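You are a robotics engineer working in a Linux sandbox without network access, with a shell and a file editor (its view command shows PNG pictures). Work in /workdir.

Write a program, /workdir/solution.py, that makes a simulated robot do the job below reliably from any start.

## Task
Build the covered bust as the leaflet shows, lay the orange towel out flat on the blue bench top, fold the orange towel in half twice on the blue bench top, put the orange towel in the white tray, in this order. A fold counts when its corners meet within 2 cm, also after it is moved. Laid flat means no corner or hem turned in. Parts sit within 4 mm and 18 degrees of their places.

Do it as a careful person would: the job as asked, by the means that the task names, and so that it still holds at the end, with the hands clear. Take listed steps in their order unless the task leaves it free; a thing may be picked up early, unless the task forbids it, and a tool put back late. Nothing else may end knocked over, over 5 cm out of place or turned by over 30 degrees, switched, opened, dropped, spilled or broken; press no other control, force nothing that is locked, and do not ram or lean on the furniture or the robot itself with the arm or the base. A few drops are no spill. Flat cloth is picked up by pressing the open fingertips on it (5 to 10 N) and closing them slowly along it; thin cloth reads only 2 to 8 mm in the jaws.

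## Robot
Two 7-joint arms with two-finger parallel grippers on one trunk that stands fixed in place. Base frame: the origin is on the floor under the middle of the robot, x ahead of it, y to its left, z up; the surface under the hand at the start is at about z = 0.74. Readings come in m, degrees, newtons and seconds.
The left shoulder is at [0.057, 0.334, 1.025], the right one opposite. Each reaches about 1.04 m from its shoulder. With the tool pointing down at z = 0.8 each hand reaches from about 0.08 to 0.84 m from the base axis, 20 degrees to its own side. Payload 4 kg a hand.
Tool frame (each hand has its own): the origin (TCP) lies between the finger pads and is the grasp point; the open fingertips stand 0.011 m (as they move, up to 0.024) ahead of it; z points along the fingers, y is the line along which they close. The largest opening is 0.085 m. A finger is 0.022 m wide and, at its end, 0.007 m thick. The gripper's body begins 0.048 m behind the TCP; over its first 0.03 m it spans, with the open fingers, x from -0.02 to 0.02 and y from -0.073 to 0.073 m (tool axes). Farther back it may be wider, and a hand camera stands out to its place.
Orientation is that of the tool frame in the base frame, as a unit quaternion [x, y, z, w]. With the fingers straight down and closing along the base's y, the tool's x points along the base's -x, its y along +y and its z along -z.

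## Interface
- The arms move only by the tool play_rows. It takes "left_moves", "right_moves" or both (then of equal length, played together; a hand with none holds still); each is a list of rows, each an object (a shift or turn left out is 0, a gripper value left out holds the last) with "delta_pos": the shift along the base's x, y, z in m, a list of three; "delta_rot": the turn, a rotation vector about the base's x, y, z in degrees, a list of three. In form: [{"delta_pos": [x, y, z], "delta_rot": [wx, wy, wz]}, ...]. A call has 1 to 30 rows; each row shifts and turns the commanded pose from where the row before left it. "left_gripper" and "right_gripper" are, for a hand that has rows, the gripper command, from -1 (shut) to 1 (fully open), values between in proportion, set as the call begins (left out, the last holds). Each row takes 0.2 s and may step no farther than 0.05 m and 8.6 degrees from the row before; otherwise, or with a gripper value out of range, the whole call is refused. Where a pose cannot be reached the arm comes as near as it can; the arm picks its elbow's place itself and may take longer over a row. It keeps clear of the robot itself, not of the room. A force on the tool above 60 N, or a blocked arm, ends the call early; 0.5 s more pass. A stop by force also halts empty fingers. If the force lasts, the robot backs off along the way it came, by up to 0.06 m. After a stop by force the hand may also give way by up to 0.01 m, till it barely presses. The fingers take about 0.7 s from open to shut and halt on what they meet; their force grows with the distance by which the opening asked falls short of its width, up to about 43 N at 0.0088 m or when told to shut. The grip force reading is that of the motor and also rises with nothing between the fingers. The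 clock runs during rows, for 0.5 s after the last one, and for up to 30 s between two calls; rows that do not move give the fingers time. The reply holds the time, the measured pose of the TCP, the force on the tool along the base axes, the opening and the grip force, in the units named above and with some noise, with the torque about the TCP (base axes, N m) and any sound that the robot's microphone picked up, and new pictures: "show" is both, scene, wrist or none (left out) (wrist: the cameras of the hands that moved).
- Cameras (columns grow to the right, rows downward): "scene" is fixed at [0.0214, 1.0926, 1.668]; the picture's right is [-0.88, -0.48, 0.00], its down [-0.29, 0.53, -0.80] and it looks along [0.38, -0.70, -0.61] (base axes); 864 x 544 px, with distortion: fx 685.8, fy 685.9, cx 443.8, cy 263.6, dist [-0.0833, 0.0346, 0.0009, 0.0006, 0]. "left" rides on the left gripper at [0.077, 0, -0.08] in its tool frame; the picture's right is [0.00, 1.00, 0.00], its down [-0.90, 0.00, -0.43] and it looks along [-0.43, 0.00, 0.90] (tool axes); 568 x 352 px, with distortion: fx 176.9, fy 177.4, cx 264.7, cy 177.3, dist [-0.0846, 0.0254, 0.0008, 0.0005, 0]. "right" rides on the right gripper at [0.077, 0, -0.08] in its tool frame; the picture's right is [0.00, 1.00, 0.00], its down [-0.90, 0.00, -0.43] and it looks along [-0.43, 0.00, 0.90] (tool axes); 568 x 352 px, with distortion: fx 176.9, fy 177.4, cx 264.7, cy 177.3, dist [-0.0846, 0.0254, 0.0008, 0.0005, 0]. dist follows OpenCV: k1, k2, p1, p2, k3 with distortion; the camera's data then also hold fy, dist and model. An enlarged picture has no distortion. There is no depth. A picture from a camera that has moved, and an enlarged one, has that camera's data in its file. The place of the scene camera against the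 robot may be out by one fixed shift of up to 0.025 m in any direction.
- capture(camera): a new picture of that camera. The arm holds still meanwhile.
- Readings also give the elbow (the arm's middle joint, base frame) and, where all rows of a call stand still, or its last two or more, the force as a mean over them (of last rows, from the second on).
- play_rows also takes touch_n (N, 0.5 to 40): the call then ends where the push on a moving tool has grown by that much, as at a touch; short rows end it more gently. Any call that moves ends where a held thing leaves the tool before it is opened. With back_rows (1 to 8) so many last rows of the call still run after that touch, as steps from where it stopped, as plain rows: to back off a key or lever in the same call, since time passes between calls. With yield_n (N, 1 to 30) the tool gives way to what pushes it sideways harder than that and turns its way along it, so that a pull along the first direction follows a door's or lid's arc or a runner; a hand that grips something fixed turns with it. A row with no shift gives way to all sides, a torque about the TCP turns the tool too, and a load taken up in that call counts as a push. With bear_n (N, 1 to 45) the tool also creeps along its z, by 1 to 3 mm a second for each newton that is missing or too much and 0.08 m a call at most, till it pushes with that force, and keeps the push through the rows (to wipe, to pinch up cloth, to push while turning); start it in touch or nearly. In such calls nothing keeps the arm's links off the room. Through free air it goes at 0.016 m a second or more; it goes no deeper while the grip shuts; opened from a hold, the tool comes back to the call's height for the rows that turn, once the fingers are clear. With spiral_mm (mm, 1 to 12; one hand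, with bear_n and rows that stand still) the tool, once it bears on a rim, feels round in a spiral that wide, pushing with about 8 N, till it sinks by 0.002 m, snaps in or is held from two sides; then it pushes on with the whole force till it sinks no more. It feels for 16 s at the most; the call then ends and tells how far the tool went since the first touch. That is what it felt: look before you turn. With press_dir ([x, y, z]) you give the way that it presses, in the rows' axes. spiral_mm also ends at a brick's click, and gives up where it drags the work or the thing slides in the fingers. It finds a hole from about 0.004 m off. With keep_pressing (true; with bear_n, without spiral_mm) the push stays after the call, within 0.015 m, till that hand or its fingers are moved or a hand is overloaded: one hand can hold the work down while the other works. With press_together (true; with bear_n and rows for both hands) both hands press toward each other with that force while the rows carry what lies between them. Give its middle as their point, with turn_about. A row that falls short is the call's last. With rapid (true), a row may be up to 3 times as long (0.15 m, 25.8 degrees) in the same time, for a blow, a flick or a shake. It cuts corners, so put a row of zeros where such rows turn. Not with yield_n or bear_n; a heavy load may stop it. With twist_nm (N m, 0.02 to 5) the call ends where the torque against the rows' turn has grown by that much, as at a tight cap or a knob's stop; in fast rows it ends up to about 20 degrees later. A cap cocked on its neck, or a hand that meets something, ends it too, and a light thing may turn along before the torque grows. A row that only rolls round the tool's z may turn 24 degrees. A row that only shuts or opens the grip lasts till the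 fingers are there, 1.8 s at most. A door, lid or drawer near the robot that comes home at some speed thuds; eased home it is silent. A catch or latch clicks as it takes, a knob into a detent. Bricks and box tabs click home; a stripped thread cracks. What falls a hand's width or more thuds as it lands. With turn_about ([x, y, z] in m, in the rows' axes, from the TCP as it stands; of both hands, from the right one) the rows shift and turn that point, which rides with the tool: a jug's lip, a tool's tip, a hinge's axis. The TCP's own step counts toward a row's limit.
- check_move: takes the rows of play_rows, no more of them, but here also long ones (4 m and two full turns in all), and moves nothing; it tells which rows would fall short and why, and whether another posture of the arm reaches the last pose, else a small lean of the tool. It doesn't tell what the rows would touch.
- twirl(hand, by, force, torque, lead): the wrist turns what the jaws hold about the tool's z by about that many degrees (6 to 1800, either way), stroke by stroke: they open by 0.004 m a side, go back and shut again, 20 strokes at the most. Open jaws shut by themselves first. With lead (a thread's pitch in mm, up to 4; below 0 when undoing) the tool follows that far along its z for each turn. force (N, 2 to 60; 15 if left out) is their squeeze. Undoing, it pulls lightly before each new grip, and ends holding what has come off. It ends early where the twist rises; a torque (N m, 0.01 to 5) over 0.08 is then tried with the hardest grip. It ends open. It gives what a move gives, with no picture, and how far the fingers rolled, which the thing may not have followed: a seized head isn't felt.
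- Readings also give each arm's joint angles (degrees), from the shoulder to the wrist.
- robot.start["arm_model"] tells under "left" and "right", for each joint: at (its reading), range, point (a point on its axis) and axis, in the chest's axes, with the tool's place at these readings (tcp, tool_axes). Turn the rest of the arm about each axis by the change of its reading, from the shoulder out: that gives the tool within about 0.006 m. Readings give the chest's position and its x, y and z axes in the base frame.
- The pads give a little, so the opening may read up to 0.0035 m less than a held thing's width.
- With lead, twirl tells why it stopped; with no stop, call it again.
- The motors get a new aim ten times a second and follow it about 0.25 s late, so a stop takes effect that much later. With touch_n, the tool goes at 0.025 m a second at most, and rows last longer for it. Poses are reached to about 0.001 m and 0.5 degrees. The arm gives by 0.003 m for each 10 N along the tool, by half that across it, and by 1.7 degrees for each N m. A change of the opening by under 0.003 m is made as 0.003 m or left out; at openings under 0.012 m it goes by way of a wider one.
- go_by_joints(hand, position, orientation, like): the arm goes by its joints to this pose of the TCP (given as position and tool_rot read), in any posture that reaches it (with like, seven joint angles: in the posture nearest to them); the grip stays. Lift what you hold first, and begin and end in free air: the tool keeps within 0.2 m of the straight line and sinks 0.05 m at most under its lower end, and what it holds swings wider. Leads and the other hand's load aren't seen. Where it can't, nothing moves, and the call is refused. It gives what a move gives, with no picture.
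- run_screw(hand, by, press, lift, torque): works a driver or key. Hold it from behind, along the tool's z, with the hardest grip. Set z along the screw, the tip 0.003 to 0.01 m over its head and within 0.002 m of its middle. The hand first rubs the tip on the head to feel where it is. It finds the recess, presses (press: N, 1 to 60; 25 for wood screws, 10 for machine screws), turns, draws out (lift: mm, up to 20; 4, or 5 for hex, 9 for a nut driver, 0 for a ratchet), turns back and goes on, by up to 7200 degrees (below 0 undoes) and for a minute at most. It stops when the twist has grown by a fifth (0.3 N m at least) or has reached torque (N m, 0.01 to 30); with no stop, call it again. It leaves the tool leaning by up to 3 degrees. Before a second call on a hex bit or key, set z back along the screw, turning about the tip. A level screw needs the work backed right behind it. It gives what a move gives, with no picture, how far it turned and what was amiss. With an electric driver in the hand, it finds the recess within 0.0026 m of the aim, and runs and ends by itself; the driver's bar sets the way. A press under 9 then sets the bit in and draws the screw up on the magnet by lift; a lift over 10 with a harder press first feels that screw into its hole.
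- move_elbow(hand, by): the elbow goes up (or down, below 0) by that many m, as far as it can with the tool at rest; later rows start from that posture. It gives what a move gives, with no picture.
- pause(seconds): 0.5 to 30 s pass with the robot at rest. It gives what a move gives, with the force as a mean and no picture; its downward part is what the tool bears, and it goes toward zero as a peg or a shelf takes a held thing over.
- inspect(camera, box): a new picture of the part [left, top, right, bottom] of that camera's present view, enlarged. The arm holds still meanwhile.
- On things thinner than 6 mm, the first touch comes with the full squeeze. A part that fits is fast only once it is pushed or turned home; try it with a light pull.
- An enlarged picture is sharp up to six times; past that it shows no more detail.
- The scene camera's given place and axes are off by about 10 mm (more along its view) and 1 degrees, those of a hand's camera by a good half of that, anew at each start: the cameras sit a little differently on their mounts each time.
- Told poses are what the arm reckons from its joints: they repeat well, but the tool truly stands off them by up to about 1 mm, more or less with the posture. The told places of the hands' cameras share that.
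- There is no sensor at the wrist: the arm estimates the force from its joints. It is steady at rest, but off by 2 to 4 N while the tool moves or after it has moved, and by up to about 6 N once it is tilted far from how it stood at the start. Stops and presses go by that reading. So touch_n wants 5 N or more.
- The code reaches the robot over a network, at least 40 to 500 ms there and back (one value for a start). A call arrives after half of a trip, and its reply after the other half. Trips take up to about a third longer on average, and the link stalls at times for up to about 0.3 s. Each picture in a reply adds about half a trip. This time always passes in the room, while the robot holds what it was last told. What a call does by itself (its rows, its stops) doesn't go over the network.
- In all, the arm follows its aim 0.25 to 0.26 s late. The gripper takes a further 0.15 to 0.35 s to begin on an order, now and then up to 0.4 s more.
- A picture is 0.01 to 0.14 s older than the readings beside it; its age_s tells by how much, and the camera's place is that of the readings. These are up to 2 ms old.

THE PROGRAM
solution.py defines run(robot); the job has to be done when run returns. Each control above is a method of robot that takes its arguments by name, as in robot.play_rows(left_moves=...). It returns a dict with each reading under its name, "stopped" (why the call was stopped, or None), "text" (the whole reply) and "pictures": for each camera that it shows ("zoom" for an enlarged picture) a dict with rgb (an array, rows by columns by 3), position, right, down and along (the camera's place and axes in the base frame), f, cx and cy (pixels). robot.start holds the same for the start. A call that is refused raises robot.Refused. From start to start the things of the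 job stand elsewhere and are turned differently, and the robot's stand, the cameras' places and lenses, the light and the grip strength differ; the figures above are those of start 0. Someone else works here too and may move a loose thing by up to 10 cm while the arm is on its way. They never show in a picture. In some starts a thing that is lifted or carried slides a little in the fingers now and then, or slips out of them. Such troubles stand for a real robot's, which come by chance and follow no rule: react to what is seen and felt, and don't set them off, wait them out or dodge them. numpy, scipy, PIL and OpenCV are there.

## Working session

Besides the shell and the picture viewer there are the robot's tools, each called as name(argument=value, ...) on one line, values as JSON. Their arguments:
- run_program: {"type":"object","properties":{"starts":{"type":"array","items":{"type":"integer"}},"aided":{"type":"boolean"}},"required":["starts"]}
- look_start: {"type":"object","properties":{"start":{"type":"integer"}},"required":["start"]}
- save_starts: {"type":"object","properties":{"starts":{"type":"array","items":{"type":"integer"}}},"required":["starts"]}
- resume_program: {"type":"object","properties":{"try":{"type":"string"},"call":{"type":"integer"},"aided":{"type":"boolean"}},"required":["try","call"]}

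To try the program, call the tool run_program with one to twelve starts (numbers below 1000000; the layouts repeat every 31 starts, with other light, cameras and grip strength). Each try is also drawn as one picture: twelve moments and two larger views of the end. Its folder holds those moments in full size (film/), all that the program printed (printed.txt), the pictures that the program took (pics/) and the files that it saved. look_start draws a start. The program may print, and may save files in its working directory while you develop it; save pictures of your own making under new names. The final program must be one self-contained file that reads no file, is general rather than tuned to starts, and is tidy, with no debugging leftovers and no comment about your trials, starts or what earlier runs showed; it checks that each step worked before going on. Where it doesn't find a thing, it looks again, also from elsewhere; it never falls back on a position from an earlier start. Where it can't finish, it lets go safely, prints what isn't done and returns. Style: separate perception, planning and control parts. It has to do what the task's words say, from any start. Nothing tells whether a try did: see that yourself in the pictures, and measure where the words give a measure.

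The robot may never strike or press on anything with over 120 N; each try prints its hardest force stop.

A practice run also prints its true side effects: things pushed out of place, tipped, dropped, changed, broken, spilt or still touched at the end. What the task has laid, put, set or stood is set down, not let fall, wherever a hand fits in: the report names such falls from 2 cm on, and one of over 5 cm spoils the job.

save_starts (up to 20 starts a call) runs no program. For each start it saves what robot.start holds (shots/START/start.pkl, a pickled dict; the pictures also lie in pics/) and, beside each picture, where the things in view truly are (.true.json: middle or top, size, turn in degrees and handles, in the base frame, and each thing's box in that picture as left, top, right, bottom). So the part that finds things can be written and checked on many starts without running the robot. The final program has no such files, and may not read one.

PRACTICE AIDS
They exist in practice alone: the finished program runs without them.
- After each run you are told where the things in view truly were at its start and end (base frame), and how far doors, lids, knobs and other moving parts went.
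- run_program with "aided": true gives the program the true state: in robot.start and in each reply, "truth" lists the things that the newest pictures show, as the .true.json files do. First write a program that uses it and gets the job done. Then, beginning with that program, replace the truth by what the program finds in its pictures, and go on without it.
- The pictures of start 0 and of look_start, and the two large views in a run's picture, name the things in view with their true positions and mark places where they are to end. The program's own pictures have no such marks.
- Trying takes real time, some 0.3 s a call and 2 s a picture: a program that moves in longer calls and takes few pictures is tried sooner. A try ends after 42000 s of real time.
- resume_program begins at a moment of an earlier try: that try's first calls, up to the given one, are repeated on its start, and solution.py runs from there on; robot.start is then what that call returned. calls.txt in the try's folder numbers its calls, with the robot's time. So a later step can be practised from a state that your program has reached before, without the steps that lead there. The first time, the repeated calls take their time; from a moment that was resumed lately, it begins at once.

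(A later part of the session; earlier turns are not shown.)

View /workdir/view/a.png

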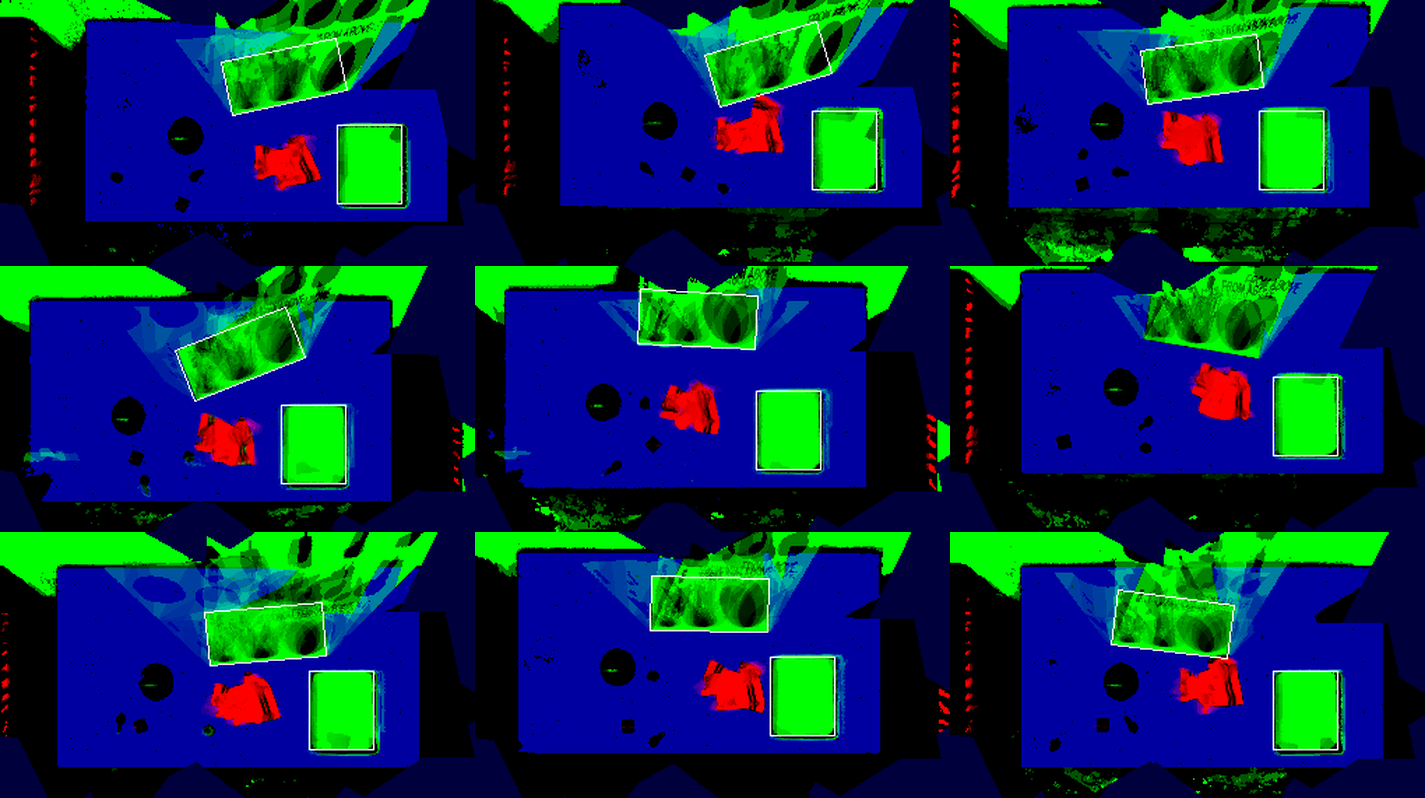

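```bash
cd /workdir; ls; ls src dev tools; wc -l src/*.py; cat src/00_head.py src/10_camera.py
```

```text
dev
pics
runs
shots
solution.py
src
start0
tools
view
dev:
b1.py
b2.py
cal.py
dbg.py
e1.py
e2.py
e3.py
e4.py
e5.py
e6.py
lib0.py
model.py
model2.py
sol.py
stats.py
surv.py
t1.py
t2.py
t3.py
t4.py
t5.py
t6.py
t7.py

src:
00_head.py
10_camera.py
20_things.py
25_bench.py
40_plan.py
50_control.py
60_bust.py

tools:
mont.py
tab.py
tab2.py
v1.py
v2.py
v3.py
v4.py
   70 src/00_head.py
  139 src/10_camera.py
  220 src/20_things.py
   86 src/25_bench.py
  144 src/40_plan.py
  110 src/50_control.py
  148 src/60_bust.py
  917 total
"""Build the covered dog bust, spread and fold the orange towel, and put it in the white tray.

The file has four parts:
  perception  turns the hand cameras' pictures into places and shapes,
  planning    chooses grasps and paths from those,
  control     moves the arms and reads them,
  job         runs the steps in their order and checks each of them.
Lengths are in metres and angles in degrees, in the robot's base frame.
"""
from collections import namedtuple
from functools import cached_property
from itertools import product

import cv2
import numpy as np
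from scipy.optimize import least_squares
from scipy.spatial import ConvexHull, cKDTree
from scipy.spatial.transform import Rotation

BENCH_Z = 0.74
SIDE = {"left": 1, "right": -1}
UP = np.array([0.0, 0.0, 1.0])


class Trouble(Exception):
    """A step that cannot be finished."""


def wrap(angle, period=360.0):
    return (angle + period / 2) % period - period / 2


def heading(vector):
    return float(np.degrees(np.arctan2(vector[1], vector[0])))


def direction(angle):
    return np.array([np.cos(np.radians(angle)), np.sin(np.radians(angle))])


def turned(points, angle):
    """Points (x, y or x, y, z) turned about the vertical."""
    points = np.array(points, float)
    c, s = direction(angle)
    points[..., :2] = points[..., :2] @ np.array([[c, s], [-s, c]])
    return points


def unit(vector):
    return vector / max(np.linalg.norm(vector), 1e-9)


def at_height(xy, height):
    """The point that lies so high over the bench."""
    return np.array([xy[0], xy[1], BENCH_Z + height])


def tool_rotation(attitude):
    """Attitude is (yaw, lean to x, lean to y); all zero has the fingers down, closing along y."""
    yaw, lean_x, lean_y = attitude
    return (Rotation.from_rotvec([lean_y, -lean_x, 0], degrees=True)
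            * Rotation.from_euler("z", yaw, degrees=True) * Rotation.from_quat([0, 1, 0, 0]))


def tool_attitude(rotation, near_yaw):
    x, y, z = rotation.apply(UP)
    lean = np.degrees(np.arctan2(np.hypot(x, y), -z)) * unit(np.array([x, y]))
    yaw = heading((Rotation.from_rotvec([-lean[1], lean[0], 0], degrees=True) * rotation).apply([-1, 0, 0]))
    return np.array([near_yaw + wrap(yaw - near_yaw), *lean])


# ======================================================================================
# Perception: cameras
# ======================================================================================

CAMERA_PLACE = np.array([0.077, 0.0, -0.08])
CAMERA_AXES = np.array([[0.0, -0.903, -0.43], [1.0, 0.0, 0.0], [0.0, -0.43, 0.903]])

# Tests on redness, yellowness and lightness against the bench top.
MATERIALS = {
    "bench": lambda red, yellow, light: (yellow < 0.06) & (red < 0.06),
    "clear": lambda red, yellow, light: (yellow < 0.17) & (red < 0.08),
    "tint": lambda red, yellow, light: (yellow - red > 0.055) & (red < 0.07) & (yellow < 0.22),
    "stone": lambda red, yellow, light: (yellow - red > 0.105) & (yellow > 0.17) & (red > 0.05) & (red < 0.3),
    "black": lambda red, yellow, light: (red > 0.08) & (red < 0.3) & (yellow - red < 0.14) & (light < 0.1),
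    "white": lambda red, yellow, light: (red > 0.08) & (red < 0.3) & (yellow - red < 0.14) & (light > 0.4),
    "wood": lambda red, yellow, light: (red > 0.3) & (yellow < 0.9) & (yellow - red < 0.2),
    "brass": lambda red, yellow, light: (yellow > 0.7) & (red < 0.6 * yellow),
    "orange": lambda red, yellow, light: (red > 0.6) & (yellow > 0.8),
}


def disc(width):
    return cv2.getStructuringElement(cv2.MORPH_ELLIPSE, (width, width))


class View:
    """An enlarged picture of a hand camera, corrected for the camera's seat on its mount and its colour cast."""

    def __init__(self, picture, mount, bench_tone=0.0):
        self.picture, self.bench_tone = picture, bench_tone
        self.rgb = np.ascontiguousarray(picture["rgb"], np.uint8)
        self.f = picture["f"]
        self.middle = np.array([picture["cx"], picture["cy"]])
        told = np.stack([picture["right"], picture["down"], picture["along"]], axis=1)
        self.origin = np.asarray(picture["position"]) + told @ mount[:3]
        self.axes = told @ Rotation.from_rotvec(mount[3:]).as_matrix()

    @cached_property
    def tone(self):
        """Logarithms of red over green, green over blue and brightness, each less the bench's."""
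        red, green, blue = np.log(cv2.GaussianBlur(self.rgb.astype(np.float32), (0, 0), 1.2) + 3).transpose(2, 0, 1)
        return np.dstack([red - green, green - blue, green]) - np.float32(self.bench_tone)

    def shows(self, material, least=5):
        """Mask of the patches of that material that are at least so many pixels wide."""
        mask = MATERIALS[material](*self.tone.transpose(2, 0, 1)).astype(np.uint8)
        return cv2.morphologyEx(mask, cv2.MORPH_OPEN, disc(least))

    def project(self, points):
        local = (np.asarray(points) - self.origin) @ self.axes
        return local[..., :2] / np.maximum(local[..., 2:], 1e-3) * self.f + self.middle

    def rays(self, pixels):
        flat = (np.asarray(pixels) - self.middle) / self.f
        rays = np.concatenate([flat, np.ones_like(flat[..., :1])], axis=-1) @ self.axes.T
        return rays / np.linalg.norm(rays, axis=-1, keepdims=True)

    def pixel_size(self, point):
        return (point - self.origin) @ self.axes[:, 2] / self.f

    def on_level(self, pixels, height=0.0):
        """Where the pixels' rays meet the level so high over the bench."""
        rays = self.rays(pixels)
        return self.origin[:2] + rays[..., :2] * (BENCH_Z + height - self.origin[2]) / rays[..., 2:]


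def find_bench_tone(pictures):
    """The commonest tone among the bluer pixels, which is that of the bench top."""
    tones = np.concatenate([View(picture, np.zeros(6)).tone[::6, ::6].reshape(-1, 3) for picture in pictures])
    blueness = -tones[:, :2].sum(axis=1)
    return np.median(tones[blueness > np.percentile(blueness, 85) - 0.08], axis=0)


def find_specks(rgb):
    """Pixels of the small light marks on a plain surface."""
    plain = cv2.medianBlur(rgb, 21).astype(np.float32)
    window = np.ones((15, 15), np.uint8)
    spread = (cv2.dilate(plain, window) - cv2.erode(plain, window)) / (plain + 15)
    even = spread.max(axis=2) < 0.16
    if not even.any():
        return np.zeros((0, 2))
    lift = (cv2.GaussianBlur(rgb[..., 0].astype(np.float32), (0, 0), 1.0) - plain[..., 0]) / (plain[..., 0] + 15)
    limit = max(0.09, 7 * np.median(np.abs(lift[even])))
    count, labels, stats, _ = cv2.connectedComponentsWithStats((lift > limit).astype(np.uint8))
    specks = []
    for label in range(1, count):
        left, top, width, height, area = stats[label]
        if not 3 <= area <= 200 or max(width, height) > 20:
            continue
        v, u = np.nonzero(labels[top:top + height, left:left + width] == label)
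        v, u = v + top, u + left
        if even[v, u].all() and min(u.min(), v.min()) > 0 and u.max() < rgb.shape[1] - 1 and v.max() < rgb.shape[0] - 1:
            weight = np.maximum(lift[v, u] - 0.4 * lift[v, u].max(), 0)
            specks.append([u @ weight / weight.sum(), v @ weight / weight.sum()])
    return np.reshape(specks, (-1, 2))


def fit_mount(stations):
    """The camera's shift and turn on its mount that make the bench's specks agree from all stations.

    A station is a list of pictures from one pose. Returns None where too few specks agree.
    """
    seen = [[(picture, find_specks(np.ascontiguousarray(picture["rgb"], np.uint8))) for picture in pictures]
            for pictures in stations]
    seen = [station for station in seen if sum(len(specks) for _, specks in station) >= 5]
    couples = [(i, j) for i in range(len(seen)) for j in range(i)]

    def places(mount):
        return [np.concatenate([View(picture, mount).on_level(specks) for picture, specks in station])
                for station in seen]

    def misfit(mount):
        spots = places(mount)
        gaps = np.concatenate([(spots[i][a] - spots[j][b]).ravel() for i, j, a, b in matches])
        return np.r_[gaps / 0.0005, mount[:3] / 0.005, mount[3:] / 0.01]

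    mount, matches = np.zeros(6), []
    spots = places(mount)
    for i, j in couples:
        shifts = spots[i][:, None] - spots[j][None]
        a, b = np.nonzero(np.linalg.norm(shifts, axis=2) < 0.035)
        if len(a):
            agree = np.linalg.norm(shifts[a, b][:, None] - shifts[a, b][None], axis=2) < 0.003
            best = agree[agree.sum(axis=1).argmax()]
            if best.sum() >= 7:
                matches.append((i, j, a[best], b[best]))
    if len(matches) < 3:
        return None
    for gate in (0.004, 0.003, 0.002):
        mount = least_squares(misfit, mount, loss="cauchy", x_scale=0.001).x
        spots, matches = places(mount), []
        for i, j in couples:
            gaps, nearest = cKDTree(spots[j]).query(spots[i])
            matches.append((i, j, np.nonzero(gaps < gate)[0], nearest[gaps < gate]))
    if sum(len(match[2]) for match in matches) < 40:
        return None
    return least_squares(misfit, mount, loss="soft_l1", x_scale=0.001).x
```

```bash
cd /workdir; cat src/20_things.py src/25_bench.py
```

```text
# ======================================================================================
# Perception: the bust's parts, the stand and the cover
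# ======================================================================================
# A pose is [x, y, yaw]. A part's own frame has its origin at the hole in its foot and x toward the nose.


def placed(points, pose, level=0.0):
    """Points of a thing's own frame, with the thing at that pose and so high over the bench."""
    return turned(points, pose[2]) + at_height(pose, level)


class Hulls:
    """A solid made of convex pieces, each given by its corners."""

    def __init__(self, *pieces):
        self.balls = np.c_[np.vstack(pieces), np.zeros(sum(map(len, pieces)))]
        self.cuts = np.cumsum([len(piece) for piece in pieces])[:-1]

    def gaps(self, view, pixels, centres):
        """How far the pixels' rays pass outside the solid whose corners stand at these centres."""
        gaps = []
        for piece in np.split(view.project(centres), self.cuts):
            corners = piece[cv2.convexHull(piece.astype(np.float32), returnPoints=False)[:, 0]]
            edges = np.roll(corners, -1, axis=0) - corners
            normals = edges[:, ::-1] * [1, -1] / np.linalg.norm(edges, axis=1, keepdims=True)
            gaps.append((pixels @ normals.T - (corners * normals).sum(axis=1)).max(axis=1))
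        return np.min(gaps, axis=0) * view.pixel_size(centres.mean(axis=0))

    def surface(self):
        shares = np.array([(a, b, 8 - a - b) for a in range(9) for b in range(9 - a)]) / 8
        return np.vstack([shares @ piece[face] for piece in np.split(self.balls[:, :3], self.cuts)
                          for face in ConvexHull(piece).simplices])


class Balls:
    """A solid made of overlapping balls, given as x, y, z and radius in millimetres."""

    def __init__(self, balls):
        self.balls = np.array(balls) / 1000

    def gaps(self, view, pixels, centres):
        """How far the pixels' rays pass outside the solid whose balls stand at these centres."""
        offsets = centres - view.origin
        across = (offsets ** 2).sum(axis=1) - (view.rays(pixels) @ offsets.T) ** 2
        return (np.sqrt(np.maximum(across, 0)) - self.balls[:, 3]).min(axis=1)

    def surface(self):
        ways = Rotation.random(150, random_state=0).apply(UP)
        points = (self.balls[:, None, :3] + self.balls[:, None, 3:] * ways).reshape(-1, 3)
        depth = (self.balls[:, 3] - np.linalg.norm(points[:, None] - self.balls[:, :3], axis=2)).max(axis=1)
        return np.maximum(points[depth < 0.0003], [-1, -1, 0])


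def block(half, low, high):
    return [[x, y, z] for x in (-half, half) for y in (-half, half) for z in (low, high)]


def rings(*sizes):
    """Corners of a round solid with these (radius, height) pairs."""
    return np.array([[*(radius * direction(angle)), height] for radius, height in sizes for angle in range(0, 360, 10)])


# height: of the face that the next thing sits on; period: the turn after which it looks the same (0: any)
Thing = namedtuple("Thing", "name material backdrop solid height period tolerance")
STAND = Thing("stand", "black", "clear", Hulls(rings((0.0668, 0), (0.0668, 0.013))), 0.020, 0, 0.003)
COVER = Thing("cover", "tint", "bench", Hulls(rings((0.059, 0), (0.0625, 0.148))), 0.15, 0, 0.003)
KNOB = Thing("knob", "black", "clear", Hulls(rings((0.008, 0.15), (0.0132, 0.162), (0.0132, 0.168))), 0.17, 0, 0.0015)
PLINTH = Thing("plinth", "wood", "clear", Hulls(block(0.023, 0, 0.022), block(0.003, 0.022, 0.042)), 0.022, 90, 0.0015)
NECK = Thing("neck", "stone", "clear", Balls([
    [6.8, -0.3, 31.1, 17.8], [6.6, 0.0, 15.0, 16.7], [-2.4, 3.3, 13.4, 13.3], [15.2, 0.3, 33.9, 12.8],
    [-0.7, -3.1, 6.4, 16.2], [13.3, -0.6, 62.2, 3.6], [9.4, -8.2, 4.9, 11.0], [16.2, -0.1, 5.7, 10.1],
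    [10.1, 9.2, 4.9, 9.6], [-9.9, 7.6, 2.2, 8.5], [25.4, -0.1, 45.4, 6.5], [11.2, -8.5, 42.9, 9.3],
    [7.3, -0.7, 18.6, 18.0], [3.7, -5.4, 40.4, 11.0], [14.2, 3.8, 42.0, 12.5], [-0.9, 4.0, 21.7, 12.3],
    [-11.2, -1.2, 2.0, 8.0], [6.1, 2.3, 39.2, 13.8], [-10.4, -9.9, 2.7, 7.5], [19.0, -7.3, 44.8, 7.0],
    [0.5, 8.4, 3.5, 10.2], [13.6, 0.0, 52.0, 3.7]]), 0.048, 360, 0.0013)
HEAD = Thing("head", "stone", "clear", Balls([
    [0.6, -2.5, 17.1, 16.4], [8.6, 0.5, 12.8, 18.6], [44.1, 0.1, 11.1, 10.3], [-2.9, -12.0, 39.3, 7.8],
    [-3.8, 11.2, 47.2, 6.7], [30.4, 0.1, 12.3, 12.0], [-4.9, -11.2, 53.4, 5.1], [-2.4, 11.5, 36.0, 8.0],
    [-0.4, 2.9, 14.9, 15.7], [-5.7, 11.3, 59.0, 4.1], [14.4, -0.6, 18.3, 16.1], [-2.1, -11.3, 31.9, 8.4],
    [-0.9, -0.1, 13.8, 17.9], [53.4, 0.1, 15.8, 5.0], [5.2, 12.2, 6.8, 8.0], [5.7, -10.7, 8.2, 9.3],
    [4.3, -0.8, 30.5, 6.7], [38.5, -1.0, 9.0, 10.0], [39.2, 0.1, 13.0, 10.0], [-2.5, 12.1, 29.0, 7.9],
    [-5.5, -11.5, 60.6, 2.7], [-4.0, -12.0, 46.8, 6.6], [14.6, -7.4, 8.3, 9.6], [-1.3, -0.1, 11.7, 17.5],
    [-5.0, 3.1, 3.0, 9.9], [23.6, -0.2, 14.1, 12.9]]), 0.065, 360, 0.0013)


PARTS = (PLINTH, NECK, HEAD)


def mask_of(view, thing):
    mask = view.shows(thing.material)
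    if thing in (PLINTH, NECK):
        mask = mask | view.shows("brass", 3)
    return cv2.morphologyEx(mask, cv2.MORPH_CLOSE, disc(5))


def contours_of(mask):
    return cv2.findContours(mask, cv2.RETR_EXTERNAL, cv2.CHAIN_APPROX_NONE)[0]


def outlines(view, thing, share=0.3):
    """For each patch of the thing's material: its contour, and the part of it that borders on the bench."""
    by_bench = cv2.dilate(view.shows(thing.backdrop), disc(11))
    by_bench[[0, -1]] = by_bench[:, [0, -1]] = 0
    for contour in contours_of(mask_of(view, thing)):
        free = by_bench[contour[:, 0, 1], contour[:, 0, 0]] > 0
        if free.sum() > 60 and free.mean() > share:
            yield contour, contour[free, 0][::1 + free.sum() // 150].astype(float)


def fit_pose(view, pixels, thing, guess, level):
    """The pose near the guess at which the thing's outline passes through the pixels, and how far off it is."""
    def gaps(pose):
        return thing.solid.gaps(view, pixels, placed(thing.solid.balls[:, :3], pose, level))

    scale = np.array([0.001, 0.001, 3.0 if thing.period else 0.0])
    fit = least_squares(lambda step: gaps(guess + step * scale) / 0.001, np.zeros(3), loss="soft_l1", max_nfev=25)
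    return guess + fit.x * scale, float(np.percentile(np.abs(fit.fun), 75)) * 0.001


def silhouette(view, thing, pose, level=0.0, margin=0.0):
    """Mask, at a third of the view's size, of where the thing would show, less that margin."""
    rows, columns = np.mgrid[:view.rgb.shape[0]:3, :view.rgb.shape[1]:3]
    pixels = np.c_[columns.ravel(), rows.ravel()].astype(float)
    return thing.solid.gaps(view, pixels, placed(thing.solid.balls[:, :3], pose, level)).reshape(rows.shape) < -margin


def coverage(view, thing, pose, level=0.0):
    """The share of the thing's silhouette at that pose that shows its material."""
    inside = silhouette(view, thing, pose, level, 0.002)
    return (mask_of(view, thing)[::3, ::3] & inside).sum() / max(inside.sum(), 1)


def sightings(view, thing, level):
    """Each pose at which the view shows the thing standing upright, with a weight for how well."""
    middle = thing.solid.balls[:, :3].mean(axis=0)
    breadth = np.ptp(thing.solid.balls[:, 1]) + 2 * np.median(thing.solid.balls[:, 3])
    for contour, pixels in outlines(view, thing):
        spot = view.on_level(contour[:, 0].mean(axis=0), level + middle[2])
        size = np.sqrt(cv2.contourArea(contour)) * view.pixel_size(at_height(spot, level + middle[2]))
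        if not 0.5 < size / breadth < 2.5:
            continue
        guesses = [np.r_[spot - turned(middle, yaw)[:2], yaw] for yaw in range(0, max(thing.period, 1), 45)]
        pose, misfit = min((fit_pose(view, pixels, thing, guess, level) for guess in guesses), key=lambda fit: fit[1])
        inside = silhouette(view, thing, pose, level)
        patch = cv2.fillPoly(np.zeros(view.rgb.shape[:2], np.uint8), [contour if thing.period else cv2.convexHull(contour)], 1)
        overlap = (inside & patch[::3, ::3]).sum() / max((inside | patch[::3, ::3]).sum(), 1)
        if misfit < thing.tolerance and overlap > 0.72:
            yield pose, overlap ** 4 * len(pixels) / len(contour) ** 0.5 / (misfit + 0.0003)


def find(views, thing, level=0.0):
    """The pose of the upright thing that the views best agree on, or None."""
    seen = [sighting for view in views for sighting in sightings(view, thing, level)]
    if not seen:
        return None
    poses, weights = np.array([pose for pose, _ in seen]), np.array([weight for _, weight in seen])
    close = np.linalg.norm(poses[:, None, :2] - poses[None, :, :2], axis=2) < 0.015
    return poses[np.argmax(close @ weights + weights)]


def still_there(view, thing, pose):
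    """Whether a good stretch of the outline of a partly hidden thing runs where it should."""
    pixels = np.concatenate([np.zeros((0, 2))] + [pixels for _, pixels in outlines(view, thing, 0.1)])
    pixels = pixels[np.abs(thing.solid.gaps(view, pixels, placed(thing.solid.balls[:, :3], pose))) < 0.003]
    return len(pixels) > 20 and np.ptp(view.on_level(pixels), axis=0).max() > 0.06


def find_fallen(views, thing, spot):
    """Rotation and shift of a part that lies about there in any way, from views of several sides; or None."""
    balls, sights, rays = thing.solid.balls, [], []
    for view in views:
        aim = tuple(view.project(at_height(spot, 0.02)))
        contour = max(contours_of(mask_of(view, thing)), key=lambda c: cv2.pointPolygonTest(c, aim, True), default=None)
        if contour is not None and 0.025 < np.sqrt(cv2.contourArea(contour)) * view.pixel_size(at_height(spot, 0)) < 0.075:
            sights.append((view, contour[::1 + len(contour) // 60, 0].astype(float)))
            rays.append(view.rays(contour[:, 0].mean(axis=0)))
    if len(sights) < 3:
        return None
    across = [np.eye(3) - np.outer(ray, ray) for ray in rays]
    centre = np.linalg.solve(sum(across), sum(a @ view.origin for a, (view, _) in zip(across, sights)))
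    middle = thing.solid.surface().mean(axis=0)

    def gaps(state):
        centres = Rotation.from_rotvec(state[:3]).apply(balls[:, :3] - middle) + centre + 0.03 * state[3:]
        return np.concatenate([thing.solid.gaps(view, pixels, centres) for view, pixels in sights]) / 0.001

    guesses = np.c_[Rotation.random(700, random_state=0).as_rotvec(), np.zeros((700, 3))]
    guesses = sorted(guesses, key=lambda guess: np.abs(gaps(guess)).mean())[:12]
    fit = min((least_squares(gaps, guess, loss="soft_l1", max_nfev=25) for guess in guesses), key=lambda fit: fit.cost)
    if np.percentile(np.abs(fit.fun), 75) * 0.001 > 1.3 * thing.tolerance:
        return None
    rotation = Rotation.from_rotvec(fit.x[:3])
    return rotation, centre + 0.03 * fit.x[3:] - rotation.apply(middle)


def nose_heading(view, stand):
    """The heading of the stand's lettering, which runs from near its middle toward the nose; None if hidden."""
    parts = cv2.dilate(view.shows("stone", 11) | view.shows("wood", 11), disc(9))
    spots = view.on_level(np.argwhere((view.tone[..., 2] > 0.55) & (parts == 0))[:, ::-1], STAND.height) - stand[:2]
    spots = spots[np.abs(np.linalg.norm(spots, axis=1) - 0.036) < 0.02]
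    if len(spots) < 30:
        return None
    spots = spots[np.linalg.norm(spots - np.median(spots, axis=0), axis=1) < 0.026]
    spread, axes = np.linalg.eigh(np.cov(spots.T))
    if not (spread[0] < 0.004 ** 2 and spread[1] > 0.008 ** 2):
        return None
    return heading(axes[:, 1] * np.sign(axes[:, 1] @ spots.mean(axis=0)))


def find_peg(view, near, height):
    """The middle of the brass peg's top that stands about there and so high, or None."""
    pixels = np.argwhere(view.shows("brass", 3))[:, ::-1]
    spots = view.on_level(pixels, height)
    close = np.linalg.norm(spots - near[:2], axis=1) < 0.009
    if close.sum() < 20:
        return None
    light = view.tone[pixels[close, 1], pixels[close, 0], 2]
    return spots[close][light > np.percentile(light, 90) - 0.35].mean(axis=0)


# ======================================================================================
# Perception: the plan of the bench
# ======================================================================================


class Grid:
    """A raster over the bench; rows run along x and columns along y."""

    def __init__(self, low, high, cell):
        self.low, self.cell = np.array(low, float), cell
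        self.shape = tuple(np.round((np.array(high) - self.low) / cell).astype(int))

    def spots(self, mask):
        return self.low + np.argwhere(mask) * self.cell

    def outline(self, contour):
        return self.low + contour.reshape(-1, 2)[:, ::-1] * self.cell

    def sample(self, image, spots):
        cells = np.clip(np.round((np.asarray(spots) - self.low) / self.cell).astype(int), 0, np.array(self.shape) - 1)
        return image[cells[..., 0], cells[..., 1]]

    def disc(self, width):
        return disc(int(width / self.cell) | 1)

    def draw(self, view, image, height=0.0):
        """What the view's image shows on the level so high over the bench."""
        basis = np.c_[[0, self.cell, 0], [self.cell, 0, 0], at_height(self.low, height) - view.origin]
        matrix = np.array([[view.f, 0, view.middle[0]], [0, view.f, view.middle[1]], [0, 0, 1]]) @ view.axes.T @ basis
        drawn = cv2.warpPerspective(image, matrix, self.shape[::-1], flags=cv2.WARP_INVERSE_MAP | cv2.INTER_NEAREST)
        rows, columns = np.ogrid[:self.shape[0], :self.shape[1]]
        drawn[matrix[2, 0] * columns + matrix[2, 1] * rows + matrix[2, 2] < 0.02] = 0
        return drawn

    def share(self, views, material, height=0.0):
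        """For each cell, the share of the views that take it in and show that material there."""
        seen = sum(self.draw(view, np.ones(view.rgb.shape[:2], np.uint8), height) for view in views)
        return sum(self.draw(view, view.shows(material), height) for view in views) / np.maximum(seen, 1)


class BenchPlan:
    """Where the bench top, the tray, the leaflet and the towel are."""

    def __init__(self, views):
        self.views = views
        self.grid = grid = Grid((0.15, -0.95), (1.25, 0.95), 0.005)
        bare = cv2.morphologyEx((grid.share(views, "clear") > 0.15).astype(np.uint8), cv2.MORPH_OPEN, disc(5))
        if not bare.any():
            raise Trouble("the bench top was not found")
        self.top = cv2.fillPoly(np.zeros_like(bare), [cv2.convexHull(max(contours_of(bare), key=cv2.contourArea))], 1)
        self.towel = self.top & (grid.share(views, "orange", 0.01) > 0.5)
        white = grid.share(views, "white", 0.015)
        covered = cv2.morphologyEx(self.top & (1 - bare) & (white > 0.3), cv2.MORPH_CLOSE, grid.disc(0.02))
        self.tray, self.leaflet = None, covered
        solid = cv2.morphologyEx(covered & (white > 0.6), cv2.MORPH_OPEN, grid.disc(0.08))
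        for contour in contours_of(solid):
            middle, sides, angle = cv2.minAreaRect(grid.outline(contour).astype(np.float32))
            if np.abs(np.sort(sides) - [0.23, 0.28]).max() < 0.04 and cv2.contourArea(contour) * grid.cell ** 2 > 0.05:
                self.tray = np.r_[middle, angle + 90 * (sides[0] < sides[1])]
                self.leaflet = covered & (1 - cv2.dilate(cv2.fillPoly(np.zeros_like(bare), [contour], 1), grid.disc(0.06)))
        self.leaflet = cv2.morphologyEx(self.leaflet, cv2.MORPH_OPEN, grid.disc(0.015))
        for contour in contours_of(self.leaflet):
            if cv2.contourArea(contour) * grid.cell ** 2 < 0.004:
                cv2.fillPoly(self.leaflet, [contour], 0)

    def columns(self):
        """The leaflet and the tray as obstacles. The leaflet leans back from its foot."""
        rim = [self.grid.outline(contour[::4]) for contour in contours_of(self.leaflet)]
        columns = [[*spot, 0.012, BENCH_Z + 0.27] for spots in rim for spot in spots]
        if self.tray is not None:
            spots = placed([[x, y, 0] for x in np.linspace(-0.12, 0.12, 7) for y in np.linspace(-0.095, 0.095, 6)], self.tray)
            columns += [[*spot[:2], 0.025, BENCH_Z + 0.03] for spot in spots]
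        return np.reshape(columns, (-1, 4))

    def room(self, spots):
        """How far the spots are from the bench's edge and from the towel."""
        free = self.top & (1 - self.towel)
        return self.grid.sample(cv2.distanceTransform(free, cv2.DIST_L2, 5), spots) * self.grid.cell

    def patches(self, material):
        """The middles of the small patches of that material on the bench."""
        mask = self.top & (1 - self.leaflet) & (self.grid.share(self.views, material, 0.02) > 0.55)
        return [self.grid.outline(contour).mean(axis=0) for contour in contours_of(mask)
                if 0.0003 < cv2.contourArea(contour) * self.grid.cell ** 2 < 0.008]
```

```bash
cd /workdir; cat src/40_plan.py src/50_control.py
```

```text
# ======================================================================================
# Planning: reach, clearance, viewpoints and routes
# ======================================================================================
# A waypoint is (position, attitude). Obstacles are upright columns, rows of [x, y, radius, top].

SHOULDER = {"left": np.array([0.058, 0.334, 1.025]), "right": np.array([0.058, -0.334, 1.025])}
WRIST_REACH = 0.728
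WRIST_TO_TOOL = 0.3095


def unwound(hand, position, attitude):
    """The same attitude, with its yaw taken from the one turn that the wrist can roll through."""
    middle = heading(position - SHOULDER[hand]) + SIDE[hand] * 170
    return np.r_[middle + wrap(attitude[0] - middle), attitude[1:]]


def reachable(hand, position, attitude):
    wrist = position - tool_rotation(attitude).apply(UP) * WRIST_TO_TOOL - SHOULDER[hand]
    roll = SIDE[hand] * (attitude[0] - heading(position - SHOULDER[hand]))
    return np.linalg.norm(wrist) < WRIST_REACH and 15 < roll < 310


def leaned_to_reach(hand, position, attitude):
    """The waypoint, with the fingers leaned away from the shoulder as far as the arm's length asks."""
    outward = np.r_[0, unit((position - SHOULDER[hand])[:2])]
    leans = [attitude + lean * outward for lean in range(0, 60, 3)]
    return position, next((lean for lean in leans if reachable(hand, position, lean)), attitude)


def hand_balls(opening):
    """The hand, as balls [x, y, z, radius] in the tool frame."""
    half = opening / 2
    side = np.array([[0, half + 0.002, 0.008, 0.012], [0, half + 0.005, -0.015, 0.012],
                     [0, half + 0.018, -0.035, 0.018], [0, 0.052, -0.06, 0.022],
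                     [0.082, 0.008, -0.09, 0.026], [0.055, 0.02, -0.165, 0.03]])
    trunk = [[0, 0, -0.085, 0.04], [0, 0, -0.13, 0.045], [0, 0, -0.18, 0.048], [0, 0, -0.24, 0.05], [0, 0, -0.31, 0.055]]
    return np.vstack([side, side * [1, -1, 1, 1], trunk])


def columns_of(thing, pose, level=0.0):
    """Columns that enclose a thing."""
    balls = thing.solid.balls
    centres = placed(balls[:, :3], pose, level)
    if thing.period == 360:
        return np.c_[centres[:, :2], balls[:, 3], centres[:, 2] + balls[:, 3]]
    body = [*pose[:2], np.linalg.norm(balls[:, :2], axis=1).max() + 0.002, centres[:, 2].max()]
    return np.array([body, [*pose[:2], 0.014 if thing is COVER else 0.004, body[3] + 0.022]])


def clearance(waypoint, balls, columns):
    """The least gap between the obstacles and these balls of the tool frame."""
    centres = waypoint[0] + tool_rotation(waypoint[1]).apply(balls[:, :3])
    beside = np.linalg.norm(centres[:, None, :2] - columns[:, :2], axis=2) - columns[:, 2]
    above = centres[:, None, 2] - columns[:, 3]
    return (np.hypot(np.maximum(beside, 0), np.maximum(above, 0)) - balls[:, 3:]).min(initial=1.0)


def route(hand, start, goal, balls, columns):
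    """Waypoints up, across and down to the goal, at the least height that clears the obstacles."""
    shares = np.linspace(0, 1, 2 + int(np.linalg.norm((goal[0] - start[0])[:2]) / 0.02 + abs(goal[1] - start[1])[0] / 15))
    needed = min(0.015, *(clearance(end, balls, columns) - 0.002 for end in (start, goal)))
    for height in np.arange(max(start[0][2], goal[0][2]), 1.15, 0.015):
        path = [leaned_to_reach(hand, np.r_[(start[0] + share * (goal[0] - start[0]))[:2], height],
                                start[1] + share * (goal[1] - start[1])) for share in shares]
        if min(clearance(waypoint, balls, columns) for waypoint in path) >= needed:
            break
    return [path[0], path[len(path) // 2], path[-1], goal]


def viewpoint(target, attitude, distance, lean=0.0):
    """The waypoint from which the hand's camera sees the target at that distance, so far off the tool's axis."""
    sight = np.array([-np.sin(np.radians(lean)), 0, np.cos(np.radians(lean))])
    attitude = np.r_[attitude, 0.0, 0.0][:3]
    return target - tool_rotation(attitude).apply(CAMERA_PLACE + sight * distance), attitude


def best_viewpoint(hand, target, offset, near_yaw, columns):
    """A waypoint that puts the camera about at that offset from the target, with a clear sight of it."""
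    options = []
    for yaw in SIDE[hand] * np.arange(30, 300, 15):
        for lean, back in product(range(0, 50, 10), (0, 0.04, 0.08, 0.14, 0.2)):
            outward = unit((target - SHOULDER[hand])[:2])
            attitude = np.r_[yaw, lean * outward]
            camera = target + offset - np.r_[back * outward, 0]
            x, y, z = tool_rotation(attitude).inv().apply(target - camera)
            askew = max(abs(np.degrees(np.arctan2(-x, z)) - 10) - 12, 0) + max(abs(np.degrees(np.arctan2(y, z))) - 15, 0)
            options.append((abs(yaw - near_yaw) / 10 + lean / 5 + 2 * askew + 400 * back,
                            camera - tool_rotation(attitude).apply(CAMERA_PLACE), attitude))
    for _, position, attitude in sorted(options, key=lambda option: option[0]):
        if reachable(hand, position, attitude) and clearance((position, attitude), hand_balls(0.085), columns) > 0.015:
            return position, attitude
    return None


# ======================================================================================
# Planning: grasps of the bust's parts and the cover
# ======================================================================================

PEG_LENGTH = 0.018
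STAND_PEG = -0.0218
# point: of the tool, in the thing's frame; seat: where the thing's origin ends, along the stand's nose and up
Hold = namedtuple("Hold", "point width opening turns seat")
HOLDS = {
    PLINTH: Hold([0, 0, 0.026], 0.046, 0.066, range(0, 360, 90), (STAND_PEG, 0.020)),
    NECK: Hold([0.0062, 0, 0.034], 0.0372, 0.058, (0, 180), (STAND_PEG, 0.042)),
    HEAD: Hold([0.0072, 0, 0.030], 0.040, 0.060, (0, 180), (STAND_PEG + 0.0137, 0.090)),
    COVER: Hold([0, 0, 0.174], 0.026, 0.060, range(0, 360, 15), (0, 0.014)),
}


def seat_pose(thing, stand):
    along, level = HOLDS[thing].seat
    return np.r_[stand[:2] + along * direction(stand[2]), stand[2]], level


def hand_on(hand, thing, grasp, pose, level=0.0):
    """The waypoint of a hand that has that grasp (an attitude in the thing's frame) of a thing at that pose."""
    position = placed(HOLDS[thing].point, pose, level)
    return position, unwound(hand, position, np.r_[grasp[0] + pose[2], turned(grasp[1:], pose[2])])


def choose_grasp(hand, thing, pose, goal, level, rise, columns):
    """The grasp with which the hand is best clear and within reach where it takes the thing and where it sets it.

    Returns the grasp, the goal with the yaw that suits it, and the gap that is left.
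    """
    balls, best = hand_balls(HOLDS[thing].opening), (-np.inf, None, None, -1.0)
    goal_yaws = {360: [0], 90: [0, 90, 180, 270], 0: range(0, 360, 30)}[thing.period]
    for turn, pitch, roll in product(HOLDS[thing].turns, (0, 12, -12, 24, -24), (0, 6, -6) if thing.period else (0,)):
        grasp = np.r_[turn, turned([pitch, roll], turn)]
        taking = hand_on(hand, thing, grasp, pose)
        if not reachable(hand, taking[0] + 0.03 * UP, taking[1]):
            continue
        gap_taking = clearance(taking, balls, columns)
        for extra in goal_yaws:
            setting = hand_on(hand, thing, grasp, goal + [0, 0, extra], level)
            if reachable(hand, setting[0] + rise * UP, setting[1]):
                gap = min(gap_taking, clearance(setting, balls, columns))
                score = 1000 * min(gap, 0.02) - abs(pitch) / 6 - abs(roll) - abs(setting[1][0] - taking[1][0]) / 100
                if score > best[0]:
                    best = score, grasp, goal + [0, 0, extra], gap
    return best[1:]



# ======================================================================================
# Control
# ======================================================================================

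FULL_OPENING = 0.085


class Arms:
    """Moves the two hands along waypoints (position, attitude) and keeps their latest readings."""

    def __init__(self, robot):
        self.robot = robot
        self.reading = robot.start
        self.lens = {hand: robot.start["pictures"][hand] for hand in SIDE}
        self.mount = {hand: np.zeros(6) for hand in SIDE}
        self.bench_tone = {hand: np.zeros(3) for hand in SIDE}
        self.yaw = {hand: heading(self.position(hand) - SHOULDER[hand])
                    + side * (165 - self.reading[hand + "_joint angles"][6]) for hand, side in SIDE.items()}

    def position(self, hand):
        return np.array(self.reading[hand + "_position"])

    def rotation(self, hand):
        return Rotation.from_quat(self.reading[hand + "_tool_rot"])

    def attitude(self, hand):
        return tool_attitude(self.rotation(hand), self.yaw[hand])

    def waypoint(self, hand):
        return self.position(hand), self.attitude(hand)

    def width(self, hand):
        return self.reading[hand + "_width"]

    def force(self, hand):
        return np.array(self.reading[hand + "_force"])

    def _rows(self, paths, step, turn):
        """Rows that take the hands through their waypoints together, and where they end."""
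        now = {hand: self.waypoint(hand) for hand in paths}
        rows = {hand: [] for hand in paths}
        for waypoints in zip(*paths.values()):
            goal = {hand: (now[hand][0] if position is None else np.array(position, float),
                           now[hand][1] if attitude is None else np.r_[attitude, 0.0, 0.0][:3])
                    for hand, (position, attitude) in zip(paths, waypoints)}
            count = max(1, *(int(np.ceil(max(np.linalg.norm(goal[hand][0] - now[hand][0]) / step,
                                             np.linalg.norm(goal[hand][1] - now[hand][1]) / turn)))
                             for hand in paths))
            for hand in paths:
                attitudes = np.linspace(now[hand][1], goal[hand][1], count + 1)
                for before, after in zip(attitudes, attitudes[1:]):
                    change = tool_rotation(after) * tool_rotation(before).inv()
                    rows[hand].append({"delta_pos": ((goal[hand][0] - now[hand][0]) / count).tolist(),
                                       "delta_rot": change.as_rotvec(degrees=True).tolist()})
            now = goal
        return rows, now

    def follow(self, paths, step=0.045, turn=8.0, opening=None, rest=0, **options):
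        """Play paths {hand: waypoints}; None in a waypoint keeps that part. True if all got to their ends."""
        rows, ends = self._rows(paths, step, turn)
        for hand in paths:
            rows[hand] += [{"delta_pos": [0, 0, 0]}] * rest
            if opening is not None:
                options[hand + "_gripper"] = float(np.clip(2 * opening / FULL_OPENING - 1, -1, 1))
        chunk = 20 if any(abs(ends[hand][1][0] - self.yaw[hand]) > 150 for hand in paths) else 30
        for first in range(0, len(rows[hand]), chunk):
            moves = {hand + "_moves": rows[hand][first:first + chunk] for hand in paths}
            self.reading = self.robot.play_rows(**moves, **options)
            for hand in paths:
                self.yaw[hand] = self.attitude(hand)[0]
            if self.reading["stopped"]:
                return False
        return all(np.linalg.norm(self.position(hand) - position) < 0.012
                   and np.linalg.norm(self.attitude(hand) - attitude) < 5 for hand, (position, attitude) in ends.items())

    def go(self, hand, position=None, attitude=None, **options):
        return self.follow({hand: [(position, attitude)]}, **options)

    def shift(self, hand, by, **options):
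        return self.go(hand, self.position(hand) + by, **options)

    def grip(self, hands, opening, rest=1, **options):
        """Set the opening with the hands at rest."""
        command = float(np.clip(2 * opening / FULL_OPENING - 1, -1, 1))
        for hand in hands:
            options.update({hand + "_moves": [{"delta_pos": [0, 0, 0]}] * rest, hand + "_gripper": command})
        self.reading = self.robot.play_rows(**options)

    def look(self, hand, target, radius):
        """An enlarged view of the hand's camera that takes in that radius round the target."""
        lens, rotation = self.lens[hand], self.rotation(hand)
        local = (rotation.inv().apply(target - self.position(hand)) - CAMERA_PLACE) @ CAMERA_AXES
        flat = local[:2] / local[2]
        flat *= 1 + lens["dist"][0] * (flat @ flat) + lens["dist"][1] * (flat @ flat) ** 2
        size = np.array(lens["rgb"].shape[1::-1])
        half = np.clip(radius * lens["f"] / local[2], size[1] / 12, size[1] / 2)
        middle = np.clip(flat * lens["f"] + [lens["cx"], lens["cy"]], half, size - half)
        return self._enlarge(hand, np.r_[middle - half, middle + half])

    def look_around(self, hand):
        """Four overlapping views that take in what the hand's camera sees clear of the fingers."""
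        return [self._enlarge(hand, np.array([left, top, left + 216, top + 134]))
                for top in (0, 100) for left in (70, 244)]

    def _enlarge(self, hand, box):
        reply = self.robot.inspect(camera=hand, box=np.round(box).astype(int).tolist())
        return View(reply["pictures"]["zoom"], self.mount[hand], self.bench_tone[hand])
```

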